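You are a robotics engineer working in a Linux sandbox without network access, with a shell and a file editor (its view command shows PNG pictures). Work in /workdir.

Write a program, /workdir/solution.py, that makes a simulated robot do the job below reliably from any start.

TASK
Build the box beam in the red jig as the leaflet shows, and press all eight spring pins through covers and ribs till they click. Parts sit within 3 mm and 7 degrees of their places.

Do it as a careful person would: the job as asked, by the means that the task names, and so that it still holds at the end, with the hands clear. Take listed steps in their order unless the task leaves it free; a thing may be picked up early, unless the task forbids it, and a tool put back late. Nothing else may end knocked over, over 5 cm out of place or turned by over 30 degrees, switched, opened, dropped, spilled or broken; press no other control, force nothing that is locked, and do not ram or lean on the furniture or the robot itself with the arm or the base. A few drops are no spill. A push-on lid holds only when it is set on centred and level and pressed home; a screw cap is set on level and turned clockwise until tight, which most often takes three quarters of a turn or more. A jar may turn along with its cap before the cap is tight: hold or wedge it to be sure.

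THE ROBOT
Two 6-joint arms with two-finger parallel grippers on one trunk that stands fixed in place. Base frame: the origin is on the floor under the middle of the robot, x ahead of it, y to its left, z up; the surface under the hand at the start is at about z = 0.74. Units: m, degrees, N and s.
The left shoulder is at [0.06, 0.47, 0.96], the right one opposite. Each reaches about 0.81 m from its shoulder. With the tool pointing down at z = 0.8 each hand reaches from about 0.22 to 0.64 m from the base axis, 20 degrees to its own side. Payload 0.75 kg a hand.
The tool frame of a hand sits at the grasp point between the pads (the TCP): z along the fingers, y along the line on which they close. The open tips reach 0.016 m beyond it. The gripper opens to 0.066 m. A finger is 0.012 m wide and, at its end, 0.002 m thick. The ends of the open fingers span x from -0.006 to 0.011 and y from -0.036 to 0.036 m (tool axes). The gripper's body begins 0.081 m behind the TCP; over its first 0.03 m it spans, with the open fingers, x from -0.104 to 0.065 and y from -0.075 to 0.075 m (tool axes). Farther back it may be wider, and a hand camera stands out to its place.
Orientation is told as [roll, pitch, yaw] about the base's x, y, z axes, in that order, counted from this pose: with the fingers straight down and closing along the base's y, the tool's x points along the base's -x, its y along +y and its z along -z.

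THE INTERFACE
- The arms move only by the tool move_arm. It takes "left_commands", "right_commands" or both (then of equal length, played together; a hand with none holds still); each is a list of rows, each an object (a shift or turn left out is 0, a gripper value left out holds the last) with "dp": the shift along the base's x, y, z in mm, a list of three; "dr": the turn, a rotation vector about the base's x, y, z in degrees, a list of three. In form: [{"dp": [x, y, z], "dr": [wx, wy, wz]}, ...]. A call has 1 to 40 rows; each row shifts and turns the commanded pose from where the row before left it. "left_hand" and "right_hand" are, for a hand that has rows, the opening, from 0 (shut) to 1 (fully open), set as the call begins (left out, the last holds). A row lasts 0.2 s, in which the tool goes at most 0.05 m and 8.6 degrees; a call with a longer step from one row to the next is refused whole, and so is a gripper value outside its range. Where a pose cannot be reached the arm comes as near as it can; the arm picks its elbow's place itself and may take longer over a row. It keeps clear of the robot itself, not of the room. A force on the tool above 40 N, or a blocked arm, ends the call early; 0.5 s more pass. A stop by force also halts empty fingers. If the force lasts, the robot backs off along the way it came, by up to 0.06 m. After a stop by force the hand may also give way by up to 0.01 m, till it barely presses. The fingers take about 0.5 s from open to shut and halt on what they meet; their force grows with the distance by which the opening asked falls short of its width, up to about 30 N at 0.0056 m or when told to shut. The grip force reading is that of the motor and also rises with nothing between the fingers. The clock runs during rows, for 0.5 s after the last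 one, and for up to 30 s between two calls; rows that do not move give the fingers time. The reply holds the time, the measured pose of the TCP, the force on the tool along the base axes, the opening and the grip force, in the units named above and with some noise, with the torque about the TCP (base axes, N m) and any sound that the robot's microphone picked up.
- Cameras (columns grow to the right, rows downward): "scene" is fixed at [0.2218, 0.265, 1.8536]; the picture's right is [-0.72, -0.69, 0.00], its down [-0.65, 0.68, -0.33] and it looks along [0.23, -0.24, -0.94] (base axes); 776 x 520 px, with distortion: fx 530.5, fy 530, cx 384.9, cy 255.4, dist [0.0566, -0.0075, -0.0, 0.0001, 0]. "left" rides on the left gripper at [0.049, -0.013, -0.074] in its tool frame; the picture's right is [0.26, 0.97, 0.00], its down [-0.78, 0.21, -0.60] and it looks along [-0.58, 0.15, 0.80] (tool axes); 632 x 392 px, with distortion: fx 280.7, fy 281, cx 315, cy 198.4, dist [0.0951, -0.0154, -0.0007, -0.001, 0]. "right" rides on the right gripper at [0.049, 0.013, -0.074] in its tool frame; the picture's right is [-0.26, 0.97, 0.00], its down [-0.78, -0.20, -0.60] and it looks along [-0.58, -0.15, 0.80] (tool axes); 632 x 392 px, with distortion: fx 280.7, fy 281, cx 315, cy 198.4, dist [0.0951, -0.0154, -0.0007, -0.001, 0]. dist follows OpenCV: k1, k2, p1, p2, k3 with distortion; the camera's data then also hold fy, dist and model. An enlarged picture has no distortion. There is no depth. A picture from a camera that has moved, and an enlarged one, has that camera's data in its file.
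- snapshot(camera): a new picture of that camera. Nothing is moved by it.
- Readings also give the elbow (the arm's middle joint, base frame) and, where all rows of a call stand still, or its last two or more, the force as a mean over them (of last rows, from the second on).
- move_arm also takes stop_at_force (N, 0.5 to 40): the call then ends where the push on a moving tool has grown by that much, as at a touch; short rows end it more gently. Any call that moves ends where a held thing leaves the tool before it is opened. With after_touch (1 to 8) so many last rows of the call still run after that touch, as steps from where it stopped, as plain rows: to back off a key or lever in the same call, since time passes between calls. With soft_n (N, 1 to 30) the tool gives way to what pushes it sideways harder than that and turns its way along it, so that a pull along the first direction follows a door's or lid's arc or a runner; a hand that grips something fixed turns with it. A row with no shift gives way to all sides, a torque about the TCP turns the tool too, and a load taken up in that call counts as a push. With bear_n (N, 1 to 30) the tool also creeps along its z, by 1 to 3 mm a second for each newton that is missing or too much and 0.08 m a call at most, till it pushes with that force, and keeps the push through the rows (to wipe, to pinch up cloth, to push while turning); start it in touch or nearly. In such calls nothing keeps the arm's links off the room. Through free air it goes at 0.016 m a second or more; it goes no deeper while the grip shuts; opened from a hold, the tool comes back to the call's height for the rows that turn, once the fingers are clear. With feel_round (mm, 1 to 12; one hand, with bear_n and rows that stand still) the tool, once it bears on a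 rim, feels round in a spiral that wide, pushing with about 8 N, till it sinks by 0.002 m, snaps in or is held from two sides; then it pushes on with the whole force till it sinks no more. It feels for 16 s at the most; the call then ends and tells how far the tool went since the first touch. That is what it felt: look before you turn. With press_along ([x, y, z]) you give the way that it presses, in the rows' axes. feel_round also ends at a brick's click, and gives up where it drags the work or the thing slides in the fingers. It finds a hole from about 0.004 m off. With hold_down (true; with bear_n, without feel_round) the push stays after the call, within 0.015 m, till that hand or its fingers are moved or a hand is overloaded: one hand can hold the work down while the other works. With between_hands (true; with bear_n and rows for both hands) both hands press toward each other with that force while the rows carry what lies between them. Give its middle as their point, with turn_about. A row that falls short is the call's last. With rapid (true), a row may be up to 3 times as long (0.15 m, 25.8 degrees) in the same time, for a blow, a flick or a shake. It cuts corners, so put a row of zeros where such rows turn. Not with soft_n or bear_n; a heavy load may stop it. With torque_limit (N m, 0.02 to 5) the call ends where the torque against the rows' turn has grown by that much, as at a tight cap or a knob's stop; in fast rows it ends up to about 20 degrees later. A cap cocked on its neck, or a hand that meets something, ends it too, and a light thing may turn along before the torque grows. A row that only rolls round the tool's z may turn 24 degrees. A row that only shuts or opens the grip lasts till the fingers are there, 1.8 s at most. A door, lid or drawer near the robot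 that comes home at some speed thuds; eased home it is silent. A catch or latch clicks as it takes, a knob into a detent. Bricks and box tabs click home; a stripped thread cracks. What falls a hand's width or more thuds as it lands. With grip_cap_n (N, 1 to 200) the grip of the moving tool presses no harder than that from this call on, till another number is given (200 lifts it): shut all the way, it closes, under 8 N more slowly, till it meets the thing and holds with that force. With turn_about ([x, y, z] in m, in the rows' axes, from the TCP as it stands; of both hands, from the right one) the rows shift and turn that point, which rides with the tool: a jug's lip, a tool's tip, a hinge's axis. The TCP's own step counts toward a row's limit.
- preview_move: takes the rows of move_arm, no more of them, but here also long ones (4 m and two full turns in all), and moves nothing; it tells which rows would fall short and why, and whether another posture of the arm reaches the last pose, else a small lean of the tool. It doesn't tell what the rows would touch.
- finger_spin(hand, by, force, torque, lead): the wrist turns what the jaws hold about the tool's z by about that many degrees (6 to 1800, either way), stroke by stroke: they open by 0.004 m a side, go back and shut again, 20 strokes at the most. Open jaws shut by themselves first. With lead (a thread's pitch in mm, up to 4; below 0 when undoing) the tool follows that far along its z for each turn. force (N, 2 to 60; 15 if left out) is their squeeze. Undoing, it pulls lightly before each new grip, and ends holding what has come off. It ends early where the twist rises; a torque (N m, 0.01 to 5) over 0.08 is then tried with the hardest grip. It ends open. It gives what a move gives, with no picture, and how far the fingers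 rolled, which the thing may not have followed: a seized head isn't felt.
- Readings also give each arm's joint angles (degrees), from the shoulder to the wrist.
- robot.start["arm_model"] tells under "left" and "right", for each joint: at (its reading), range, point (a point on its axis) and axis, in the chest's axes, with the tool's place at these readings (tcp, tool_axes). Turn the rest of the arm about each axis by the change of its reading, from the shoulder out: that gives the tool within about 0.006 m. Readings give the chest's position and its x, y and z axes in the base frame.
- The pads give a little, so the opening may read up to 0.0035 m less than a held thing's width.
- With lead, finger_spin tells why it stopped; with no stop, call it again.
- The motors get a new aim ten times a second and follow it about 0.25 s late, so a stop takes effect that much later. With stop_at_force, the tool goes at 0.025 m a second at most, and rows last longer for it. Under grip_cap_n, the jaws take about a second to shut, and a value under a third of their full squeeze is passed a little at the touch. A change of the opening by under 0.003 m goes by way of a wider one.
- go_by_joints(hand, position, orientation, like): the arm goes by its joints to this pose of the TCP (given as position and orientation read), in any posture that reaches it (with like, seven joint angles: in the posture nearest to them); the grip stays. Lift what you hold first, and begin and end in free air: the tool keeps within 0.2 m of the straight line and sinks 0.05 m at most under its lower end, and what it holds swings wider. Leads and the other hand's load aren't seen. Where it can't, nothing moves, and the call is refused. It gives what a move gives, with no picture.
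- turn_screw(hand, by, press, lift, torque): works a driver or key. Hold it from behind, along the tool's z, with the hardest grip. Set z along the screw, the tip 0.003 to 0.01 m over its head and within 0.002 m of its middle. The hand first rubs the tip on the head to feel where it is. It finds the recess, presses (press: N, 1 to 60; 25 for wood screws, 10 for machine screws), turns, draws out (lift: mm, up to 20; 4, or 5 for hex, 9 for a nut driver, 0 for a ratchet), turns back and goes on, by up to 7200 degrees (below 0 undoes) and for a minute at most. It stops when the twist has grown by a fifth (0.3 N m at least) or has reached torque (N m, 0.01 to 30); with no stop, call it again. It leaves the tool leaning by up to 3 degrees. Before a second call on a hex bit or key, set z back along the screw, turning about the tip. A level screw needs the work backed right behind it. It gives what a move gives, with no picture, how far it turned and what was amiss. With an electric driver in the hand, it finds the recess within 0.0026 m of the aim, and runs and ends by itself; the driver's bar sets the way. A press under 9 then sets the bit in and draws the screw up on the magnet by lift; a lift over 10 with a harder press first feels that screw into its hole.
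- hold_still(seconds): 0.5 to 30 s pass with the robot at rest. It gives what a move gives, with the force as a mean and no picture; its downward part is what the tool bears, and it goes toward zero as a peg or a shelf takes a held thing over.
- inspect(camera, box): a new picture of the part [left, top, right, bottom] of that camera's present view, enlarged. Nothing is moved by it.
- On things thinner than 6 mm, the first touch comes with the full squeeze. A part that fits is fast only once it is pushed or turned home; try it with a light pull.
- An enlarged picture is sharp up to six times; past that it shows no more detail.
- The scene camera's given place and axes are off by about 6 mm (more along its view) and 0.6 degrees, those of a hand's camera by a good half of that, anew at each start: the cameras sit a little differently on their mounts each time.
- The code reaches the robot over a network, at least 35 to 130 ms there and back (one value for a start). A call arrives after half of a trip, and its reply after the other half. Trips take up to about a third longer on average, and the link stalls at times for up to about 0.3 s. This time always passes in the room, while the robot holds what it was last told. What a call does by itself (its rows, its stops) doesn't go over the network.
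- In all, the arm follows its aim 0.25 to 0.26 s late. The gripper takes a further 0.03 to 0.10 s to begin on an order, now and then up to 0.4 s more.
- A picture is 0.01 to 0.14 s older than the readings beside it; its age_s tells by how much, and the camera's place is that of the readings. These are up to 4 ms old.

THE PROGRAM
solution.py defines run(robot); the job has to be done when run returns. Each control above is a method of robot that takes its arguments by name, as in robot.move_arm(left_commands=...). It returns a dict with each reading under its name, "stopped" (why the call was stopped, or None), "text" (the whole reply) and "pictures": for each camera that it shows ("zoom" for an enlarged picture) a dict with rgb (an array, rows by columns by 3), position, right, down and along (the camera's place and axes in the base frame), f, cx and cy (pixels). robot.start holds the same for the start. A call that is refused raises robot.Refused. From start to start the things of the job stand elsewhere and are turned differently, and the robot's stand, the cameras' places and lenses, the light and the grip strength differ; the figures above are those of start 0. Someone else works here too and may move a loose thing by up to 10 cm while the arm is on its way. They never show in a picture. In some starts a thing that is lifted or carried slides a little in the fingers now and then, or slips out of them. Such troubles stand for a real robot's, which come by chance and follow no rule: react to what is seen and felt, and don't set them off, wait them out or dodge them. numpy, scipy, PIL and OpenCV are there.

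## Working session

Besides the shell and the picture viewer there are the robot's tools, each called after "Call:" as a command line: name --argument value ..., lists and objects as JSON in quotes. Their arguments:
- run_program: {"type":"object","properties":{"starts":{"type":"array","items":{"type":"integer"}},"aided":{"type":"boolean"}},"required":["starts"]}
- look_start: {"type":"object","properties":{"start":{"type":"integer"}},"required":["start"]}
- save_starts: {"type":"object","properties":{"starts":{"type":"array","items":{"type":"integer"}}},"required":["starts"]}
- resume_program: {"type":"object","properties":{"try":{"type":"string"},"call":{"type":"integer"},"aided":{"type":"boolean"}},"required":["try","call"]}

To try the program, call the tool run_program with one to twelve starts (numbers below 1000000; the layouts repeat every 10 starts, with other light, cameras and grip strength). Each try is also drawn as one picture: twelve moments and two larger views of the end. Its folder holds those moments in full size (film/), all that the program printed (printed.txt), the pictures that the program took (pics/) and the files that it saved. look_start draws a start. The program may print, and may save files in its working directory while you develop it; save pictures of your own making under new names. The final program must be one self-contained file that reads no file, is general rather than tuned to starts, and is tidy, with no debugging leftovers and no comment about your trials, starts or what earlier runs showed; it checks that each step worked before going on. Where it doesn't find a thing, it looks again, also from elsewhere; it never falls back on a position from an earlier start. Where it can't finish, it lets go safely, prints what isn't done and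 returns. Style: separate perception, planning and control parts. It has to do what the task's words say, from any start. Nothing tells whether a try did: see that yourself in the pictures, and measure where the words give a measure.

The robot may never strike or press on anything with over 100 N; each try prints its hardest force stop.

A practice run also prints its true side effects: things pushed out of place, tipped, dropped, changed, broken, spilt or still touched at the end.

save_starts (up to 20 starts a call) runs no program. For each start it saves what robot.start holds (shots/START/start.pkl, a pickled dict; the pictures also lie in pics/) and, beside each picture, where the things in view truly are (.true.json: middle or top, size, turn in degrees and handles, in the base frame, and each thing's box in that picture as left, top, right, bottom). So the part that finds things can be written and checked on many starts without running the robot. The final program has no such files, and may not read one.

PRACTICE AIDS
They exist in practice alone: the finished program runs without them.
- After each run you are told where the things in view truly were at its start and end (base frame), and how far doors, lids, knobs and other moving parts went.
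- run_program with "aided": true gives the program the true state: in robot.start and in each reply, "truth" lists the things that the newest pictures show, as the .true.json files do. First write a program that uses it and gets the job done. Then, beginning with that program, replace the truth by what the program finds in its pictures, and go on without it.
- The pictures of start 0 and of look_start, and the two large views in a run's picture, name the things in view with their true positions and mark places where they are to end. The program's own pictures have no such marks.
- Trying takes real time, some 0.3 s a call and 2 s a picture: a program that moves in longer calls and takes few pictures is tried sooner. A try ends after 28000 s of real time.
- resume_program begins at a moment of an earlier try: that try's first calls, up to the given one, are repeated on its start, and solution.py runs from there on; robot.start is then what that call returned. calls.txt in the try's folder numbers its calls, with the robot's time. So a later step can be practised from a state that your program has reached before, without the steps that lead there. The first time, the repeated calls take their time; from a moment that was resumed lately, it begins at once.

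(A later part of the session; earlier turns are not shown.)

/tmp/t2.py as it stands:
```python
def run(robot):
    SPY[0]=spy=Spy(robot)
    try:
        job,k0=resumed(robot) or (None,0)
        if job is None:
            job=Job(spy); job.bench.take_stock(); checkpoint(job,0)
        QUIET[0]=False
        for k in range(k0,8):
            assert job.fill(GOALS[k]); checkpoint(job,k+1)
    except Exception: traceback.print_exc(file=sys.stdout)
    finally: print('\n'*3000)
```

```bash
cd /workdir && wc -l src/*.py && awk 'length>120' src/*.py | head && ls dev && cat dev/build.py && cat dev/tail.py dev/t2.py
```

```text
   213 src/a_geometry.py
   207 src/b_shapes.py
   299 src/c1_fitting.py
   317 src/c2_survey.py
   191 src/d_kinematics.py
   671 src/e_planning.py
   257 src/f_arm.py
   339 src/g_cell.py
   373 src/h_skills.py
   166 src/i_job.py
  3033 total
anyp.py
anyp2.py
anyp3.py
base0.py
base1.py
brief.sh
build.py
caldims.py
check_survey.py
ck.py
drops.sh
ed.py
lean.py
mont.py
moves.py
offline.py
params.json
part.sh
pmodels.py
rand.py
resume.txt
show.sh
t2.py
t3.py
t4.py
t5.py
t_94.py
t_94b.py
t_lean.py
t_lean2.py
t_pin.py
t_plan.py
t_probe.py
t_probe2.py
t_pts.py
t_reg.py
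tail.py
things0.pkl
things1.pkl
things2.pkl
things3.pkl
things4.pkl
things5.pkl
things6.pkl
things7.pkl
things8.pkl
things9.pkl
vis.py
import sys,glob
parts=sorted(glob.glob('/workdir/src/*.py'))
s=''.join(open(p).read() for p in parts)
for tail in sys.argv[1:]: s+='\n\n'+open(tail).read()
open('/workdir/solution.py','w').write(s)
compile(s,'solution.py','exec'); print(len(s.splitlines()),'lines')
# ---------------- development only ----------------
import pickle,time,traceback,sys,os,io
np.set_printoptions(precision=2,suppress=True,linewidth=170)
class Spy:
    def __init__(s,robot,n=0): s._r=robot; s.n=n; s.start=robot.start; s.Refused=robot.Refused; s.last=robot.start; s.truth=None
    def __getattr__(s,name):
        f=getattr(s._r,name)
        def call(**k):
            r=f(**k); s.n+=1; s.last=r if 'time' in r else s.last
            if r.get('truth'): s.truth=r['truth']
            extra=[l for l in r['text'].splitlines() if 'stops so far' not in l and any(w in l.lower() for w in ('heard','sound','click','thud','stop','short','felt','sank'))]
            if extra: print('   [%d] %s: %s'%(s.n,name,' / '.join(extra)[:400]))
            return r
        return call
G=globals(); SPY=[None]; QUIET=[True]; KEEP=[False]; VIEWS=[]
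NAMED={k:v for k,v in G.items() if isinstance(v,(Kind,type))}
NAMED.update({k+'.shape':v.shape for k,v in list(NAMED.items()) if isinstance(v,Kind)}); NAMED.update({'goal%d'%i:g for i,g in enumerate(GOALS)})
IDS={id(v):k for k,v in NAMED.items()}
class P(pickle.Pickler):
    def persistent_id(s,o): return 'robot' if o is SPY[0] else IDS.get(id(o))
class U(pickle.Unpickler):
    def persistent_load(s,k): return SPY[0] if k=='robot' else NAMED[k]
def checkpoint(job,k):
    for a in job.bench.arms: a.reply={x:v for x,v in a.reply.items() if x!='pictures'}
    P(open('ck_%d.pkl'%SPY[0].n,'wb')).dump((job,k)); print('=== checkpoint call %d (goal %s) t=%.0f cpu=%.0f'%(SPY[0].n,k,SPY[0].last['time'],time.process_time()))
def overlay(view,items,scale=1,img=None):
    im=cv2.resize(view.rgb[:,:,::-1],None,fx=scale,fy=scale,interpolation=cv2.INTER_CUBIC).copy() if img is None else img
    for shape,at,*rest in items:
        t=Trace(view,shape,at,rest[0] if rest else (),count=2000)
        if not len(t.points): continue
        px,n,_=t.linearise(at); off,st=t.match(px,n,1.5)
        for p,o,s in zip(px,off,st):
            c=(0,255,0) if s>0.3 and abs(o)<1.3 else (0,0,255)
            q=((p+0.5)*scale-0.5).round().astype(int); im[q[1],q[0]]=c
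            if scale>1: im[q[1]:q[1]+2,q[0]:q[0]+2]=c
    return im
_fit=fit_shape; _lik=likeliest_fit; IM={}; HOLD=[]
def f1(v): return '['+' '.join('%.1f'%x for x in v)+']'
def draw(view,shape,at,screens):
    n=SPY[0].n
    if view.size[0]<800:
        IM[n]=overlay(view,[(shape,at,screens)],2,IM.get(n)); cv2.imwrite('v%03d.jpg'%n,IM[n],[1,80])
        for m in [m for m in IM if m!=n]: del IM[m]
def keep(who,name,views,shape,guess,spread,screens,at):
    if KEEP[0]: P(open('fits.pkl','ab')).dump((SPY[0].n,who,name,[(cv2.imencode('.jpg',v.rgb,[1,97])[1],v.f,v.middle,v.camera,v.screens) for v in views],shape,guess,spread,screens,at))
def true_off(kind,at):
    T=[1000*np.array(t['centre']) for t in (SPY[0].truth or []) if kind.name in t['name'] and 'centre' in t]
    if not T: return ''
    d=min((kind.middle(at)-t for t in T),key=np.linalg.norm)
    return ' TRUE'+f1(d) if np.linalg.norm(d)<40 else ''
def likeliest_fit(views,kind,guess,spreads,screens=()):
    HOLD.clear(); fit=_lik(views,kind,guess,spreads,screens); who=sys._getframe(1).f_code.co_name
    print('   [%d] %s #%d %s d %s%s'%(SPY[0].n,who.replace('check_',''),HOLD.index(fit),' '.join('%.2f/%.2f'%(f.support,f.firmness) for f in HOLD),f1(gap(guess,fit.at)),true_off(kind,fit.at)))
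    draw(views[-1],kind.shape,fit.at,screens); keep(who,kind.name,views,kind.shape,guess,spreads,screens,fit.at)
    return fit
def fit_shape(views,shape,guess,spread,screens=(),tries=6):
    fit=_fit(views,shape,guess,spread,screens,tries); who=sys._getframe(1).f_code.co_name
    if who=='<genexpr>' or who=='<listcomp>': who=sys._getframe(2).f_code.co_name
    if who=='likeliest_fit': HOLD.append(fit)
    elif not QUIET[0] and who not in('best_resting_fit','leaning_fit','tumbled_fits'):
        name=IDS.get(id(shape),'beam').split('.')[0]
        print('   [%d] %s %.2f/%.2f n%d d %s%s'%(SPY[0].n,who,fit.support,fit.firmness,fit.points,f1(gap(guess,fit.at)),true_off(G[name],fit.at) if name in G else ''))
        draw(views[0],shape,fit.at,screens); keep(who,name,views,shape,guess,spread,screens,fit.at)
    return fit
def trace(cls,name,say):
    f=getattr(cls,name)
    def g(s,*a,**k):
        r=f(s,*a,**k)
        if not QUIET[0]: print(say(s,r,*a,**k))
        return r
    setattr(cls,name,g)
def before(cls,name,say):
    f=getattr(cls,name)
    def g(s,*a,**k):
        print(say(s,*a,**k)); return f(s,*a,**k)
    setattr(cls,name,g)
def tilt(t): return 't%.0f%s'%(angle_between(t[:3,2],-Z),'H' if t[2,0]>0 else 'L')
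trace(Arm,'step_to',lambda s,r,goal,point,height,free=True,**k:'   [%d] step h%.0f %s rot %.1f'%(SPY[0].n,height,f1(-s.miss(goal,point)),np.linalg.norm(gap(goal,s.tool)[3:])))
trace(Arm,'glide',lambda s,r,*t,**k:'   [%d] glide %s'%(SPY[0].n,f1(gap(t[-1],s.tool))))
trace(Arm,'grip',lambda s,r,o,*a:'   [%d] grip %s -> %.1f force %.1f'%(SPY[0].n,o,s.width,s.reading('grasp_force')))
before(Hands,'pick_up',lambda s,th,m:'PICK %s %s by %s %s o%s w%s sk%s cost %.1f final %s'%(th.kind.name,th.kind.middle(th.at).round(),m.side,tilt(th.at@m.approach),m.opening,m.grasp.width,m.twist,m.cost,m.final))
before(Hands,'set_down',lambda s,a,d:'SET DOWN %s %s'%(d[:3,3].round(),tilt(d@inverse(a.load.in_hand))))
before(Hands,'hand_over',lambda s,a,m:'HAND OVER %s %s %s'%(m.destination[:3,3].round(),tilt(m.destination@inverse(a.load.in_hand)),tilt(m.destination@m.taker.approach)))
before(Hands,'build_in',lambda s,a,g,d:'BUILD IN %s %s by %s %s bend %.0f'%(g.kind.name,g.in_channel[:3,3],a.side,tilt(d@inverse(a.load.in_hand)),a.model.joints(d@inverse(a.load.in_hand))[2]-a.linkage.crook))
_send=Arm.send
def send(s,commands,*a,**k):
    q0,aim0,c0=s.q.copy(),s.aim.copy(),s.command.copy()
    try: return _send(s,commands,*a,**k)
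    finally:
        pickle.dump(dict(n=SPY[0].n,side=s.side,who=sys._getframe(1).f_code.co_name,q0=q0,aim0=aim0,c0=c0,commands=np.array(commands),c1=s.command,aim=s.aim,q=s.q,payload=s.payload,astray=s.astray,free=sys._getframe(1).f_locals.get('free',True),
                         F=s.reading('ft_force'),M=s.reading('moment'),terms=s.slack.terms.copy(),raw=s.reading('joint angles')),open('moves.pkl','ab')) if KEEP[0] else 0
Arm.send=send
def resumed(robot):
    """resume_program: the checkpoint is named in /workdir/dev/resume.txt"""
    if robot.start['time']<1: return None
    path=open('/workdir/dev/resume.txt').read().strip(); SPY[0].n=int(path.split('_')[-1][:-4])
    return U(open(path,'rb')).load()
trace(Bench,'survey',lambda s,r:'SURVEY '+' '.join('%s%s%s'%(t.kind.name[:3],t.kind.middle(t.at).round().astype(int),'LOST' if t.state=='lost' else '') for t in s.things if t.state in('loose','lost')))
trace(Arm,'press',lambda s,r,f:'   [%d] press %d at %s F %s w %.1f'%(SPY[0].n,f,f1(s.tool[:3,3]),f1(s.reading('ft_force')),s.width))
before(Hands,'push',lambda s,th,p:'PUSH %s %s by %s %s way %s'%(th.kind.name,th.kind.middle(th.at).round(),p.side,tilt(th.at@p.approach),p.way.round()))
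before(Hands,'discard',lambda s,a:'DISCARD %s'%a.load.kind.name)
before(Hands,'press_home',lambda s,th,d:'PRESS HOME %s'%f1(gap(d,th.at)))
trace(Bench,'look_at',lambda s,r,t,*a:'   [%d] look_at %s %s'%(SPY[0].n,t.round(),'none' if r is None else 'from %s'%(r.camera[:3,3]-t).round()))
_search=Bench.search
def search(s):
    if s.of(None,'lost'): print('SEARCH',[t.kind.name for t in s.of(None,'lost')])
    return _search(s)
Bench.search=search
_setback=Setback.__init__
def sb(s,*a): print('!! [%d] %s'%(SPY[0].n,str(a[0])[:150])); _setback(s,*a)
Setback.__init__=sb
trace(Bench,'find_leaning',lambda s,r,v,th,*a:'   [%d] LEANING %s %s %s %s %s'%(SPY[0].n,th.kind.name,r,th.state,f1(th.kind.middle(th.at)),f1(th.at[2,:3])))
SETBACKS_PER_GOAL=7; KEEP[0]=True
def run(robot):
    SPY[0]=spy=Spy(robot); t0=time.time()
    try:
        job,k0=resumed(robot) or (None,0)
        if job is None:
            job=Job(spy); job.bench.take_stock(); print(' '.join('%s%s%s'%(t.kind.name[:3],t.kind.middle(t.at).round().astype(int),'LOST' if t.state=='lost' else '') for t in job.bench.things)); checkpoint(job,0)
        QUIET[0]=False
        for k in range(k0,18):
            if not job.fill(GOALS[k]): break
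            checkpoint(job,k+1)
        job.leave()
        print('RESULT',18-len(job.open_goals()),'calls',spy.n,'real %.0f'%(time.time()-t0))
    except Exception: traceback.print_exc(file=sys.stdout)
    finally: print('\n'*3000)
```

```bash
cd /workdir && cat src/e_planning.py
```

```text
# ======================================================================================
# PLANNING: room for the hand, grasps, and ways from a part's place to its goal
# ======================================================================================

FULL_OPENING, EMPTY_WIDTH = 66.0, 0.45
PLATFORM = box_shape((-200, -620, 700), (190, 620, 835))
FREE_HEIGHT = TABLE + 100
HOVER = 35.0
EASY_TAKING, HARD_TAKING, HOPELESS = 5.0, 9.0, 16.0


@functools.lru_cache(maxsize=None)
def hand_shape(opening, side):
    """The room that a hand takes, in the tool's frame; all but the fingers have some to spare."""
    shape, half = Shape(), opening / 2
    sections = [(16, -3, 8, 0, 2.2), (-34, -19, 19, 3, 21), (-45, -22, 27, 3, 23), (-76, -27, 27, 3, 26)]
    for sign in (1, -1):
        rings = [[(x, sign * (half + y), z) for x, y in rectangle(*sides)] for z, *sides in sections]
        shape.solids += [np.vstack(rings[:2]), np.vstack(rings[1:])]
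    camera = -13 if side == "left" else 13
    for low, high in (((-32, -78, -110), (27, 78, -73)), ((-118, -28, -143), (-55, 28, -87)),
                      ((20, camera - 17, -100), (68, camera + 17, -66)), ((-58, -36, -235), (40, 36, -106))):
        shape.solid(rectangle(low[0], high[0], low[1], high[1]), 2, low[2], high[2])
    return shape


def hand_on_table(opening, side, tool):
    """The hand's shape, and the tool's pose lifted as far as the table would lift it."""
    hand = hand_shape(opening, side)
    return hand, shifted(tool, max(TABLE - carry(tool, hand.corners())[:, 2].min(), 0) * Z)


def depth_in(planes, points):
    """The least distance of the points from the convex solids; below zero inside."""
    if not len(planes) or not len(points):
        return np.inf
    return float((planes[..., :3] @ points.T.astype(np.float32) + planes[..., 3:]).max(1).min())


class Room:
    """What a hand may run into above the table: some shapes, each a (shape, pose)."""

    def __init__(self, things):
        self.things = [(shape, at, inverse(at), carry(at, shape.corners())) for shape, at in things]
        self.low = np.array([corners.min(0) for *_, corners in self.things]).reshape(-1, 3)
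        self.high = np.array([corners.max(0) for *_, corners in self.things]).reshape(-1, 3)

    def clearance(self, shape, at, enough=8.0):
        """How far a shape stays from everything, up to enough."""
        solids = [carry(at, solid) for solid in shape.solids]
        corners, back = np.vstack(solids), inverse(at)
        low, high = (np.array([extreme(solid, 0) for solid in solids]) for extreme in (np.min, np.max))
        meets = ((low[:, None] < self.high + enough) & (high[:, None] > self.low - enough)).all(2)
        least = enough
        for index in np.flatnonzero(meets.any(0)):
            other, there, from_there, _ = self.things[index]
            least = min(least, depth_in(other.planes(), carry(from_there, corners)),
                        depth_in(shape.planes()[meets[:, index]], carry(back @ there, other.ridges())))
        return least


def raised(model, tool, points, height):
    """The tool lifted till these points of it are at that height, and drawn in as far as the reach asks."""
    tool = shifted(tool, max(height - carry(tool, points)[:, 2].min(), 0) * Z)
    inward = -model.outward(tool)
    for _ in range(40):
        if model.joints(tool)[2] > model.linkage.crook + 19:
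            break
        tool = shifted(tool, 4 * inward)
    return tool


def stand_off(model, tool, carried, room, back=40.0):
    """The tool drawn back along its fingers, and lifted till all that it carries is clear: a place to look from."""
    tool = shifted(tool, -back * tool[:3, 2])
    for _ in range(20):
        tool = raised(model, shifted(tool, 5 * Z), np.zeros((1, 3)), 0)
        if all(room.clearance(shape, tool @ at, 15) >= 15 for shape, at in carried):
            break
    return tool


def straight(model, start, end, near):
    steps = int(np.linalg.norm(gap(start, end)) / 30) + 1
    return [model.joints(nudged(start, gap(start, end) * k / steps), near) for k in range(1, steps + 1)]


def plan_path(model, q, goal, carried, room):
    """Joint angles that lead to the goal: straight if it is near, else over the things.

    Carried is what rides on the tool, each a (shape, pose).
    """
    points = np.vstack([carry(at, shape.corners()) for shape, at in carried])
    start, end = model.tool(q), model.joints(goal)
    if np.linalg.norm(gap(start, goal)) < 100 and np.abs(end - q).max() < 30:
        path = straight(model, start, goal, q)
        if all(room.clearance(shape, model.tool(step) @ at, 12) >= 12 for step in path for shape, at in carried):
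            return path
    trials = []
    for height, draw in itertools.product((0, 30, 70, 130), (0, 60, 140)):
        ups = [raised(model, tool, points, FREE_HEIGHT + height) for tool in (start, goal)]
        ins = [shifted(up, draw * unit((model.linkage.shoulder - up[:3, 3]) * [1, 1, 0])) for up in ups]
        first, last = model.joints(ins[0], q), model.joints(ins[1], end)
        between = [model.tool(step) for step in np.linspace(first, last, int(np.abs(last - first).max() / 12) + 3)]
        least = min(min(carry(tool, points)[:, 2].min() - FREE_HEIGHT + 20 for tool in between),
                    min(room.clearance(shape, tool @ at, 25) - 15 for tool in between[1:-1] for shape, at in carried))
        path = straight(model, start, ups[0], q) + [first, last, model.joints(ups[1], end)]
        trials.append((least, path + straight(model, ups[1], goal, end)))
        if least > 9:
            break
    return max(trials, key=lambda trial: trial[0])[1]


def paced(path, top=38.0, gain=9.0):
    """Samples of a path of joint angles, one a row, that gather speed gently and slow down for corners; then a rest."""
    legs = np.diff(path, axis=0) * [10, 10, 9, 5, 5, 5]
    lengths = np.linalg.norm(legs, axis=1) + 1e-6
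    marks, real = np.r_[0, np.cumsum(lengths)], np.flatnonzero(lengths > 0.5)
    bends = np.linalg.norm(np.diff(legs[real] / lengths[real, None], axis=0), axis=1)
    corners, limits = np.r_[0, marks[real[1:]], marks[-1]], gain / np.r_[2, np.maximum(bends, gain / top), 2]
    along, speed = [0.0], 0.0
    while along[-1] < marks[-1]:
        speed = min(top, speed + gain, np.sqrt(limits ** 2 + 2 * gain * np.abs(corners - along[-1] - speed / 2)).min())
        along.append(along[-1] + speed)
    along = np.r_[along[1:], along[-1]] * marks[-1] / along[-1]
    return np.column_stack([np.interp(along, marks, angles) for angles in path.T])


def stance(model, target, tilt, swing, roll):
    """The rotation of a tool near the target that tilts away from the shoulder, is swung aside, and is rolled."""
    away = target - model.linkage.shoulder
    return about_z(np.degrees(np.arctan2(away[1], away[0])) + swing) @ about_y(-tilt) @ POINTING_DOWN @ about_z(roll)


def viewpoint(model, target, distance, tilt, swing, roll, high=0.0):
    """A tool pose whose camera faces the target, or has it high in its picture, over the fingers."""
    rotation = stance(model, target, tilt, swing, roll)
    camera = pose(rotation=rotation) @ inverse(model.fingers)
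    tool = pose(target - distance * unit(camera[:3, 2] - high * camera[:3, 1]) - camera[:3, 3], rotation)
    return raised(model, tool, hand_shape(FULL_OPENING, model.side).corners(), FREE_HEIGHT)


def best_view(model, target, distances, room, dislike):
    """The easiest free tool pose whose camera faces the target. Dislike gives a cost for the direction of the sight."""
    choices = []
    for distance, *angles in itertools.product(distances, range(0, 76, 15), range(-40, 41, 20), (-150, 150, 0)):
        tool = viewpoint(model, target, distance, *angles, 0.3)
        camera = tool @ inverse(model.fingers)
        sight = target - camera[:3, 3]
        if angle_between(sight, camera[:3, 2] - 0.3 * camera[:3, 1]) < 12 and sight[2] < -0.3 * distance:
            cost = model.strain(model.joints(tool)) + np.linalg.norm(sight) / 200 + dislike(unit(sight))
            choices.append((cost, len(choices), tool))
    hand = hand_shape(FULL_OPENING, model.side)
    return next((tool for cost, _, tool in sorted(choices) if cost < 9 and room.clearance(hand, tool, 40) >= 40), None)


class Grasp:
    """A pinch of a part: the tool's pose in the part's frame, the pinched point and the width between the pads.

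    A grasp that isn't fine only serves to move the part to another place on the table.
    The fingers may come up to the twist off square, and turn the part as they shut.
    """

    def __init__(self, tool, point, width, cost=0.0, fine=True, twist=0):
        self.tool, self.point, self.width = tool, np.array(point, float), width
        self.cost, self.fine, self.twist = cost, fine, twist

    def matches(self, width):
        return max(self.width - 4, EMPTY_WIDTH) < width < self.width + 3


def both_ways(*values):
    return [0] + [sign * value for value in values for sign in (1, -1)]


TILTS = both_ways(15, 25, 32, 37, 42, 47, 52, 58)


def fan(points, closing, up, width, floor, tilts=TILTS, **traits):
    """Pinches at some (point, cost), from above and tilted about the closing line, with the camera on either side.

    The fingers pass the point as far as they can while their lowest corner sinks no more than floor below it.
    """
    grasps = []
    for (point, cost), tilt, flip in itertools.product(points, tilts, (1, -1)):
        toward, slope = -turn(tilt * closing) @ up, np.radians(abs(tilt))
        across = np.cross(flip * closing, toward)
        depth = min((floor - 5.5 * np.sin(slope)) / np.cos(slope), 8.0)
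        tool = pose(point + (depth - 16) * toward - 2.5 * across, np.c_[across, flip * closing, toward])
        grasps.append(Grasp(tool, point, width, cost, **traits))
    return grasps


rough = functools.partial(fan, fine=False)


def side_on(grasps):
    """Adds a cost to those pinches in which the hand's camera would look along the part's z axis."""
    for grasp in grasps:
        grasp.cost += 1.5 * unit(carry(grasp.tool, (49, 0, -74)) - grasp.point)[2] ** 4
    return grasps


GRASPS = {
    CHANNEL: fan([((x, 0, 30), (x / 10) ** 2) for x in both_ways(10, 18)], Y, Z, 54, 12),
    RIB: fan([((0, y, 34), (y / 14) ** 2) for y in both_ways(8, 15)], X, Z, 18, 9, twist=15),
    BAFFLE: fan([((0, y, z), (y / 25) ** 2 + (z < 55) * 0.2) for y in both_ways(10, 19) for z in (57, 46)], X, Z, 2, 8),
    COVER: fan([((x, 0, 11), (x / 28) ** 2) for x in both_ways(15, 30, 45)], Y, Z, 15, 7, twist=46),
    PIN: side_on(fan([((0, 0, 29), 0), ((0, 0, 32), 0.5), ((0, 0, 23), 0.3)], Y, -X, 12, 5.4, twist=58)),
}
ROUGH_GRASPS = {
    RIB: rough([((0, y, 38.5), 1) for y in both_ways(6)], X, Z, 18, 9, TILTS[5:], twist=42)
    + rough([((3, y, z), 0.5) for y in both_ways(15) for z in (0.8, 37)], Z, X, 2, 8, twist=52)
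    + rough([((-8, 0, 34), 3)], Y, Z, 60, 9)
    + rough([((2, 0, 37), 1)], Y, X, 49, 5.5)
    + rough([((-8, 0, 16), 1)], Y, -X, 49, 9)
    + rough([((-8, 0, 12), 2)], Y, -Z, 49, 8)
    + rough([((0, y, 4), abs(y) / 10) for y in both_ways(12)], X, -Z, 18, 9, twist=15)
    + [grasp for up in (X, -X) for grasp in rough([((0, y, 19), 1) for y in both_ways(12)], Z, up, 38, 7.5)],
    BAFFLE: [grasp for up in (X, -X) for grasp in rough([((0, 0, 18), 1)], Y, up, 49, 1.5, TILTS[:5])]
    + rough([((0, y, 8), 1) for y in both_ways(12)], X, -Z, 2, 8)
    + [grasp for side in (1, -1) for grasp in rough([((0, 20 * side, z), 1) for z in (15, 35, 55)], X, side * Y, 2, 8)],
    COVER: rough([((x, 0, 1), 1 + (x / 28) ** 2) for x in both_ways(15, 30)], Y, -Z, 49, 8, twist=12),
    PIN: rough([((0, 0, 38), 2)], Y, -X, 14, 5.4, twist=36) + rough([((0, 0, 16), 2)], Y, -X, 12, 5.4, twist=36)
    + [grasp for side in (1, -1)
       for grasp in rough([((0, 1.5 * side, PIN_LENGTH / 2), 1.5)], Z, -X, PIN_LENGTH, 5.4,
                          side * np.array(TILTS[1::2]))],
}
SIDE_GRASPS = {
    RIB: [grasp for side in (1, -1) for points, closing, width in (([(0, 34), (0, 4)], X, 18), ([(-8, 19)], X, 2),
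                                                                   ([(0, 19)], Z, 38), ([(3, 37), (3, 0.8)], Z, 2))
          for grasp in rough([((x, 17 * side, z), 1.5) for x, z in points], closing, side * Y, width, 6)],
    COVER: rough([((x, 0, 4), 1 + (x / 28) ** 2) for x in both_ways(15, 45)], Y, Z, 49, 4)
    + [grasp for side in (1, -1)
       for grasp in rough([((x, 19 * side, 1), 1 + (x / 28) ** 2) for x in both_ways(15, 45)], Z, side * Y, 2, 6)
       + rough([((54 * side, 0, 11), 3)], Y, side * X, 15, 8)],
}
SPARES = (20, 12, 7)
TWISTS = {
    RIB: [(skew, 0) for skew in both_ways(15, 30, 42, 52)],
    COVER: [(skew, 0) for skew in both_ways(12, 24, 36, 46)],
    PIN: [(skew, roll) for roll in both_ways(14, 26, 36) for skew in both_ways(12, 24, 36, 48, 58)
          if abs(skew) < 30 or not roll],
}


class Reach:
    """What each grasp of a part costs one arm at each of some poses. Crowding is looked into only when asked.

    With twists there is one pose, and the hand comes skewed about the upright and rolled about the part's z axis
    by each of these pairs of angles; the closing fingers then turn the part square.
    """

    def __init__(self, model, kind, grasps, poses, room, spares, lift=HOVER * Z, twists=((0, 0),), held=False):
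        self.model, self.kind, self.grasps, self.room, self.spares, self.held = model, kind, grasps, room, spares, held
        self.poses, self.twists = np.repeat(poses, len(twists), 0), np.tile(twists, (len(poses), 1))
        self.tools = self.poses[:, None] @ np.array([grasp.tool for grasp in grasps])
        pivots = carry(poses[0], [grasp.point for grasp in grasps])
        for place in np.flatnonzero(self.twists.any(1)):
            rotation = about_z(self.twists[place, 0]) @ turn(self.twists[place, 1] * poses[0][:3, 2])
            self.tools[place, :, :3] = rotation @ self.tools[place, :, :3]
            self.tools[place, :, :3, 3] += pivots - pivots @ rotation.T
        lifted = pose(lift) @ self.tools
        self.cost = (model.strain(model.joints(self.tools)) + model.strain(model.joints(lifted))) / 2
        self.cost += ((self.twists != 0) + (self.twists / [24, 15]) ** 2).sum(1, keepdims=True)
        self.cost[np.abs(self.twists).max(1, keepdims=True) > [grasp.twist for grasp in grasps]] = np.inf
        self.cost += (np.maximum(np.degrees(np.arccos(-self.tools[..., 2, 2].clip(-1, 1))) - 52, 0) / 8) ** 2
        floor = TABLE - 2 - 3 * held - np.abs(self.twists[:, 1:]) / 25
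        for width in {grasp.width for grasp in grasps}:
            corners = hand_shape(width, model.side).corners()
            lowest = (self.tools[..., 2, :3] @ corners.T).min(-1) + self.tools[..., 2, 3]
            self.cost[(lowest < floor) & [grasp.width == width for grasp in grasps]] = np.inf
        self.own, self.fine = np.array([grasp.cost for grasp in grasps]), np.array([grasp.fine for grasp in grasps])
        self.openings = {}
< truncated lines 277-416 >
...)) if least > 4 else 0
        meeting[one, two] += ((12 - least) / 6) ** 2 if least > 4 else np.inf
        tried.add((one, two))


def meeting_spots(kind):
    """Poses in which a part can be held out between the arms, and a cost for not being upright."""
    ups = [up for up in itertools.product((0, 1, -1), repeat=3) if any(up)]
    leans = [turn(unit(np.cross(up, Z) + 1e-6 * X) * angle_between(up, Z)) for up in ups]
    spots = [shifted(pose(rotation=about_z(yaw) @ lean) @ pose(-kind.centre), (x, y, 920))
             for lean in leans for yaw in range(0, 360, 30) for x, y in ((340, 0), (400, 50), (400, -50))]
    return spots, np.array([0.7 * (spot[2, 2] < 0.9) + 3 * (kind is not BAFFLE) for spot in spots])


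def pressing_move(models, at, room):
    """The best pinch of a standing pin's plunger in which the fingers' lowest corners bear on its collar."""
    collar, grasps, moves = PIN_COLLAR * Z, [], []
    for grasp in fan([(collar, 0)], Y, Z, 7, 0)[2:]:
        corner = min(([x, 0, 16] for x in (-2.5, 7.5)), key=lambda corner: grasp.tool[2, :3] @ corner)
        tool = shifted(grasp.tool, collar - carry(grasp.tool, corner))
        grasps.append(Grasp(tool, collar, 7, (angle_between(tool[:3, 2], -Z) / 40) ** 2))
    poses = [at @ level_pose((0, 0, 0), yaw) for yaw in range(0, 180, 12)]
    for model in models:
        reach = Reach(model, PIN, grasps, poses, room, (14, 9), 15 * Z, held=True)
        index, cost = reach.easiest()
        if np.isfinite(cost):
            moves.append(Move(cost, reach, index, at))
            moves[-1].approach = inverse(at) @ reach.tools[reach.cost[:, index].argmin(), index]
    return min(moves, key=Move.rank, default=None)


class Push:
    """A push with shut fingers: the tool's pose at its beginning, its way, and where the part should end.

    It has a cost of its own, and that of getting hold of the part afterwards.
    """

    def __init__(self, own, afterwards, side, approach, way, outcome):
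        self.own, self.afterwards = own, afterwards
        self.side, self.approach, self.way, self.outcome = side, approach, way, outcome

    def cost(self):
        return self.own + self.afterwards


def pushed(kind, at, room, contact, way):
    """Where a part goes if a fingertip that touches it at a point goes a level way; None if it would jam.

    A pin doesn't swing round the fingertip as the others do: it rolls on, in a wide arc round its thinner end.
    """
    inertia = (np.ptp(kind.shape.corners(), axis=0) ** 2).sum() / 16
    contact = carry(inverse(at), contact)
    for step in [way / 6] * 6:
        middle = kind.middle(at)
        lever = (carry(at, contact) - middle) * [1, 1, 0]
        slide = step if kind is PIN else (inertia * step + lever * (lever @ step)) / (inertia + lever @ lever)
        spin = np.cross(at[:3, 2], slide) * Z / 220 if kind is PIN else np.cross(lever, slide) / inertia
        at = pose(middle + slide, turn(np.degrees(spin))) @ shifted(at, -middle)
    asides = [0 * way] + [length * about_z(angle) @ unit(way) for length in (3, 7) for angle in (0, 45, -45, 90, -90)]
    ends = (shifted(at, aside) for aside in asides)
    return next((end for end in ends if room.clearance(kind.shape, end, 1) > -0.5), None)


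def pushing_tools(model, contact):
    """Poses of the shut hand in which its fingertips are over a point, and as low as that point."""
    rotations = np.array([stance(model, contact, tilt, swing, roll) for tilt in (0, 12, 22, 30, 37, 43, 49, 55)
                          for swing in range(-60, 61, 15) if tilt or not swing for roll in range(-150, 151, 30)])
    tips = hand_shape(0, model.side).solids[0][:4] @ rotations.transpose(0, 2, 1)
    return np.array([pose(contact - [*tip.mean(0)[:2], tip[:, 2].min()], rotation)
                     for tip, rotation in zip(tips, rotations)])


def push_start(model, kind, at, room, contact, way):
    """The best pose of the shut hand beside a point of a part from which it can go that way, and its cost."""
    hand, own, tools = hand_shape(0, model.side), Room([(kind.shape, at)]), pushing_tools(model, contact)
    costs = sum(model.strain(model.joints(pose(by) @ tools)) for by in (-8 * unit(way), way, HOVER * Z)) / 3
    costs[(tools[:, 2, :3] @ hand.corners().T).min(1) + tools[:, 2, 3] < TABLE] = np.inf
    choices = [(np.inf, 0, None)]
    for k in [k for k in np.argsort(costs + np.arange(len(tools)) / 400)[:90] if costs[k] < 9]:
        starts = (shifted(tools[k], -back * unit(way)) for back in (4, 6, 9, 13, 18))
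        start = next((start for start in starts
                      if all(own.clearance(hand, shifted(start, rise * Z), 2) > 1.2 for rise in (0, 8, 20))), None)
        if start is None:
            continue
        extremes = np.array([shifted(start, by) for by in (-2 * Z, HOVER * Z, way + 4 * unit(way))])
        least, strain = 4, model.strain(model.joints(extremes))
        for by in (0 * Z, 8 * Z, 20 * Z, way / 2, way, way + 8 * Z):
            least = min(least, room.clearance(hand, shifted(start, by), 4)) if least > 0.5 else 0
        if least > 0.5 and np.isfinite(strain).all():
            choices.append((strain.mean() / 2 + (4 - least) ** 2 / 4, k, start))
            if least > 3 or len(choices) > 8:
                break
    cost, _, start = min(choices)
    return cost, start


def pushing_points(kind, at):
    """Points round a part's foot, each with a direction in which it can be pushed there."""
    corners, points = carry(at, kind.shape.corners()), []
    if kind is PIN:
        along, middle = unit(at[:3, 2] * [1, 1, 0]), np.r_[kind.middle(at)[:2], corners[:, 2].min()]
        return ([(middle + 2 * along - 6 * across, across) for across in (np.cross(Z, along), np.cross(along, Z))]
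                + [(middle - PIN_LENGTH / 2 * end, about_z(swing) @ end)
                   for end in (along, -along) for swing in (0, 22, -22)])
    outline = np.insert(cv2.convexHull(corners[:, :2].astype(np.float32))[:, 0], 2, corners[:, 2].min(), axis=1)
    for a, b in zip(outline, np.roll(outline, -1, 0)):
        for point in np.linspace(a, b, int(np.linalg.norm(b - a) / 10) + 3)[1:-1]:
            if all(np.linalg.norm(point - other) > 0.12 * np.ptp(outline, axis=0).max() for other, _ in points):
                points.append((point, unit(np.cross(Z, b - a))))
    return [(point, about_z(swing) @ inward) for point, inward in points for swing in (0, 25, -25)]


def push_options(models, kind, at, room, table_edge):
    """For each point and direction the push of the best length, as (point, way, outcome); the most promising first."""
    options = []
    for contact, direction in pushing_points(kind, at):
        outcomes = []
        for length in (12, 22, 35, 55):
            outcome = pushed(kind, at, room, contact, length * direction)
            if outcome is None or abs(gap(at, outcome)[5]) > 65 or kind.middle(outcome)[0] < table_edge + 40:
                break
            sources = takings(models, kind, outcome, room, twisted=False)
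            ease = min(min((source.cost + source.own).min() for source in sources), HOPELESS)
            outcomes.append((ease - room.clearance(kind.shape, outcome, 20) / 4 + length / 30, length, outcome))
        options += [(score, contact, length * direction, outcome) for score, length, outcome in sorted(outcomes)[:1]]
    return [option[1:] for option in sorted(options, key=lambda option: option[0])]


def freeing_push(models, kind, at, room, table_edge, tried=0, further=1):
    """A push after which, or after further ones, a part can be taken well. Once some were tried, others are chosen."""
    pushes, tall = [], np.ptp(carry(at, kind.shape.corners())[:, 2]) > 10
    for contact, way, outcome in push_options(models, kind, at, room, table_edge):
        for model, height in itertools.product(models, (1.5, 5, 8)[:1 + 2 * tall]):
            cost, start = push_start(model, kind, at, room, contact + height * Z, way)
            if start is not None:
                ends = (pushed(kind, at, room, contact, share * way) for share in (0.75, 1.2))
                costs = [np.inf if end is None else taking_cost(models, kind, end, room, HOPELESS) for end in ends]
                pushes.append(Push(cost + height / 10, np.minimum(costs, HOPELESS).mean(), model.side,
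                                   inverse(at) @ start, way + 4 * unit(way), outcome))
                break
        if len(pushes) >= 8 + tried or sum(push.cost() < 3 for push in pushes) > tried:
            break
    pushes.sort(key=Push.cost)
    for push in pushes[:4] if pushes and further and pushes[0].cost() > 8 else []:
        following = freeing_push(models, kind, push.outcome, room, table_edge, 0, further - 1)
        push.afterwards = min(push.afterwards, following.cost() + 1 if following else np.inf)
    return sorted(pushes, key=Push.cost)[tried % len(pushes)] if pushes else None


def free_table(room, nearest):
    """Places on the near part of the table, from that x on, and how far each lies from the things round it."""
    places = np.array([(x, y) for x in np.arange(nearest, 520, 22) for y in range(-396, 397, 22)])
    free = np.full(len(places), 200.0)
    for shape, _, _, corners in room.things:
        if shape is not PLATFORM:
            outline = cv2.convexHull(corners[:, :2].astype(np.float32))
            free = np.minimum(free, [-cv2.pointPolygonTest(outline, tuple(place), True) for place in places])
    return places, free


def table_spots(kind, room, table_edge):
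    """Poses in which a part can be set down on free table, and a cost for being near other things."""
    radius = np.linalg.norm(carry(kind.rests[0], kind.shape.corners())[:, :2], axis=1).max()
    places, free = free_table(room, table_edge + radius + 15)
    costs = (np.maximum(radius + 45 - free, 0) / 30) ** 2 + (places[:, 0] < table_edge + radius + 30) * 0.2
    chosen = []
    for k in np.argsort(costs + np.abs(places[:, 1]) / 300):
        if free[k] > 0.7 * radius + 12 and all(np.linalg.norm(places[k] - places[j]) > 30 for j in chosen):
            chosen.append(k)
    spots = [(level_pose((*places[k], TABLE), yaw) @ kind.rests[0], costs[k], free[k] > radius + 10)
             for k in chosen[:36] for yaw in range(0, 360 // len(kind.twins), 18)]
    spots = [(at, cost) for at, cost, roomy in spots if roomy or room.clearance(kind.shape, at, 10) >= 10]
    return [at for at, _ in spots], np.array([cost for _, cost in spots])


def dropping_tool(model, room, table_edge):
    """The hand pointing down, with its fingertips just over the freest part of the table that it reaches with ease."""
    places, free = free_table(room, table_edge + 60)
    tools = np.array([pose((*place, TABLE + 17), POINTING_DOWN) for place in places])
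    strain = model.strain(model.joints(pose(50 * Z) @ tools))
    return tools[np.argmin(strain - np.minimum(free, places[:, 0] - table_edge - 30).clip(None, 90) / 10)]


def stands_in_hole(at, home):
    return np.linalg.norm((at - home)[:2, 3]) < 3 and at[2, 3] - home[2, 3] < 11 and angle_between(at[:3, 2], Z) < 12


def sunk(at, home):
    """Whether a pin is deeper in its hole than it gets without being pressed."""
    return np.linalg.norm((at - home)[:2, 3]) < 6 and at[2, 3] - home[2, 3] < 5.5


class Goal:
    """A part's place in the beam: the poses that fill it, and how far above them the part first meets the rest."""

    def __init__(self, kind, in_channel, rise):
        self.kind, self.in_channel, self.rise = kind, in_channel, rise

    def filled(self, channel):
        return self.kind.shape, channel @ self.in_channel

    def poses(self, channel):
        turns = [level_pose((0, 0, 0), yaw) for yaw in range(0, 360, 12)] if self.kind is PIN else self.kind.twins
        return [channel @ self.in_channel @ twin for twin in turns]


class Planner:
    """Finds the first carry of the cheapest way that takes a part to its goal.

    If other goals come first, the part is laid ready for the time when their parts are in the room too.
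    """

    def __init__(self, models, goal, earlier_goals, channel, shapes, table_edge):
        self.models, self.goal, self.kind, self.table_edge = models, goal, goal.kind, table_edge
        self.room, self.later_room = Room(shapes), Room(shapes + [other.filled(channel) for other in earlier_goals])
        self.poses, self.due = goal.poses(channel), not earlier_goals
        self.ends = [self.end(model, GRASPS[self.kind]) for model in models]

    def end(self, model, grasps, held=False):
        """The grasps at the goal. A cover is rolled toward the far wall there, which takes more reach."""
        lift = (self.goal.rise + 12) * Z + 18 * X * (self.kind is COVER)
        return Reach(model, self.kind, grasps, self.poses, self.later_room, (4,), lift, held=held)

    def from_table(self, at, failures):
        sources = takings(self.models, self.kind, at, self.room, failures)
        moves = [direct_move(source, self.end(source.model, source.grasps)) for source in sources * self.due]
        return self.best(sources, list(filter(None, moves)))

    def from_hand(self, model, grasp):
        source = Reach(model, self.kind, [grasp], self.poses[:1], self.room, (4,), held=True)
        source.cost[:], source.openings[0, 0] = 0, None
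        move = self.due and direct_move(source, self.end(model, [grasp], held=True))
        return move if move and move.cost < 8 else self.best([source], [move] if move else [])

    def best(self, sources, moves):
        """The best of these moves, and of those that lead to the goal by way of the table or of the other hand."""
        def limit():
            return min([move.rank() for move in moves], default=60)

        sources = [source for source in sources if np.isfinite(source.easiest()[1])]
        if sources and self.kind is not BAFFLE and limit() > 0.3:
            poses, costs = table_spots(self.kind, self.later_room, self.table_edge)
            takes = [(Reach(end.model, self.kind, end.grasps, poses, self.later_room, (20,)), end)
                     for end in self.ends if poses and np.isfinite(end.cost).any()]
            for source in sources * bool(takes):
                put = Reach(source.model, self.kind, source.grasps, poses, self.room, (20,), held=source.held)
                for take, end in takes:
                    moves += filter(None, [staged_move(source, put, take, end, costs, limit())])
        if self.kind in (RIB, BAFFLE, COVER) and limit() > (0.3 if self.kind is BAFFLE else 6):
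            poses, costs = meeting_spots(self.kind)
            for source, end in itertools.product(sources, self.ends):
                if end.model is not source.model:
                    give, take = (Reach(reach.model, self.kind, reach.grasps, poses, Room([]), (20,), 0 * Z)
                                  for reach in (source, end))
                    moves += filter(None, [handed_move(source, give, take, end, costs, limit())])
        return min(moves, key=Move.rank, default=None)
```

```bash
cd /workdir && sed -n 277,418p src/e_planning.py
```

```text
    def check(self, place, index):
        """Adds the cost of crowding and picks the opening; tells whether that had been done before."""
        if (place, index) in self.openings:
            return True
        own = Room([] if self.held else [(self.kind.shape, self.poses[place])])
        tool, choices = self.tools[place, index], []
        width, skewed, side = self.grasps[index].width, self.twists[place, 0] != 0, self.model.side
        for rank, spare in enumerate((18, 26, 38, 54) if skewed else self.spares):
            opening = min(width + spare, FULL_OPENING)
            (hand, landed), least = hand_on_table(opening, side, tool), 5.0
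            for above in (shifted(landed, rise * Z) for rise in (0, 10, 24)):
                least = min(least, self.room.clearance(hand, above, 5.0))
                if least < 0.2 or own.clearance(hand, above, 3.0) < (1.7 if skewed else 0.8):
                    break
            else:
                shutting = (self.room.clearance(*hand_on_table(part, side, tool), 1)
                            for part in np.arange(opening - 8, width, -8))
                if landed[2, 3] < tool[2, 3] + 9 and all(clearance > 0 for clearance in shutting):
                    choices.append((0.3 * rank + ((5 - least) / 3) ** 2, opening))
                    if least >= 5:
                        break
        if choices and skewed:
            squared = tool @ inverse(self.grasps[index].tool)
            choices = choices if self.room.clearance(self.kind.shape, squared, 1.0) > 0 else []
        crowding, self.openings[place, index] = min(choices, default=(np.inf, None))
        self.cost[place, index] += crowding
        return False

    def check_best(self, index):
        return self.check(self.cost[:, index].argmin(), index)

    def easiest(self, limit=np.inf):
        """The cheapest grasp that has room, and its cost; that is infinite if none stays under the limit."""
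        while True:
            total = self.cost.min(0) + self.own
            index = total.argmin()
            if not total[index] < limit:
                return index, np.inf
            if self.check_best(index):
                return index, total[index]


def takings(models, kind, at, room, failures=0, twisted=True):
    """For each arm, the ways to take a part up from where it lies. Each failure brings other ways to the fore."""
    grasps = GRASPS[kind] + ROUGH_GRASPS.get(kind, []) + ([] if kind.lies_flat(at) else SIDE_GRASPS.get(kind, []))
    grasps = [grasp for grasp in grasps if at[2, :3] @ grasp.tool[:3, 2] < -0.35] or grasps
    twists = TWISTS[kind] if twisted and kind in TWISTS else [(0, 0)]
    sources = [Reach(model, kind, grasps, [at], room, SPARES, twists=twists) for model in models]
    for source in sources * (failures > 1):
        source.cost += 3 * np.random.default_rng(failures).random(len(source.grasps))
    for source in sources * (kind is CHANNEL):
        loads = [source.model.linkage.loads(q, kind.weight)[1] for q in source.model.joints(source.tools[0])]
        source.cost += (np.maximum(np.array(loads) + 0.6 - SHOULDER_STRENGTH, 0) / 0.6) ** 2
    return sources


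def taking_cost(models, kind, at, room, limit=np.inf):
    return min(source.easiest(limit)[1] for source in takings(models, kind, at, room))


class Move:
    """One carry of a part: who takes it and how, and whether it goes to its goal, the table or the other hand."""

    def __init__(self, cost, source, index, destination, final=False, taker=None):
        place, grasp = source.cost[:, index].argmin(), source.grasps[index]
        self.cost, self.side = cost, source.model.side
        self.twist, self.taking_cost = source.twists[place], source.cost[place, index]
        self.grasp = Grasp(grasp.tool, grasp.point, grasp.width, 0, grasp.fine and abs(self.twist[1]) < 20, grasp.twist)
        self.approach = inverse(source.poses[place]) @ source.tools[place, index]
        self.opening = source.openings[place, index]
        self.destination, self.final, self.taker = destination, final, taker

    def rank(self):
        return self.cost - 2.5 * self.final

    def still_fits(self, model, kind, at, room):
        """Whether the grasp is about as good with the part in this pose; the opening is picked anew."""
        reach = Reach(model, kind, [self.grasp], [at], room, SPARES, twists=[self.twist])
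        reach.check(0, 0)
        self.opening = reach.openings[0, 0]
        return reach.cost[0, 0] < self.taking_cost + 2.5


def direct_move(source, goal):
    """Takes the part to its goal in the grasp in which it is picked up; the goal has the source's grasps."""
    while True:
        twists = source.twists[source.cost.argmin(0)]
        total = source.cost.min(0) + goal.cost.min(0) + source.own + 3 * twists.any(1)
        total[~source.fine | (np.abs(twists[:, 1]) > 20)] = np.inf
        index = total.argmin()
        if not np.isfinite(total[index]):
            return None
        if source.check_best(index) and goal.check_best(index):
            return Move(total[index], source, index, goal.poses[goal.cost[:, index].argmin()], final=True)


def staged_move(source, put, take, goal, spot_costs, limit):
    """Sets the part down where an arm can take it again in a grasp that suits the goal."""
    while True:
        first, second = source.cost.min(0) + source.own / 2 + put.cost, take.cost + goal.cost.min(0) + goal.own
        total = first.min(1) + second.min(1) + spot_costs
        spot = total.argmin()
        if not total[spot] < limit:
            return None
        one, two = first[spot].argmin(), second[spot].argmin()
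        if source.check_best(one) and goal.check_best(two) and put.check(spot, one) and take.check(spot, two):
            return Move(total[spot], source, one, put.poses[spot])


def handed_move(source, give, take, goal, spot_costs, limit):
    """Holds the part out so that the other hand can take it in a grasp that suits the goal.

    From a rough grasp any fine one is a gain, even if it doesn't suit the goal.
    """
    meeting = np.full((len(give.grasps), len(take.grasps)), np.inf)
    for giving, taking in zip(give.cost + spot_costs[:, None], take.cost):
        meeting = np.minimum(meeting, giving[:, None] + taking)
    meeting[give.tools[0, :, :3, 2] @ take.tools[0, :, :3, 2].T > 0.3] = np.inf
    tried, detour = set(), np.where(source.fine, np.inf, 8)[:, None]
    while True:
        picking = source.cost.min(0) + source.own / 2
        total = meeting + picking[:, None] + np.minimum(goal.cost.min(0), detour) + goal.own
        one, two = np.unravel_index(total.argmin(), total.shape)
        if not total[one, two] < limit:
            return None
        if not (source.check_best(one) and goal.check_best(two)):
            continue
        spot = (give.cost[:, one] + take.cost[:, two] + spot_costs).argmin()
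        opening = min(take.grasps[two].width + 16, FULL_OPENING)
        if (one, two) in tried:
            taking = Reach(take.model, take.kind, [take.grasps[two]], [take.poses[spot]], take.room, (16,))
            taking.openings[0, 0] = opening
            return Move(total[one, two], source, one, give.poses[spot], taker=Move(0, taking, 0, None))
        giver = Room([(hand_shape(min(give.grasps[one].width + 16, FULL_OPENING), give.model.side),
                       give.tools[spot, one])])
        hand, tool = hand_shape(opening, take.model.side), take.tools[spot, two]
        least = 12
        for by in (0 * Z, -20 * tool[:3, 2], -45 * tool[:3, 2], 20 * give.tools[spot, one, :3, 2], 12 * Z, -12 * Z):
            least = min(least, giver.clearance(hand, shifted(tool, by), 12)) if least > 4 else 0
        meeting[one, two] += ((12 - least) / 6) ** 2 if least > 4 else np.inf
        tried.add((one, two))
```

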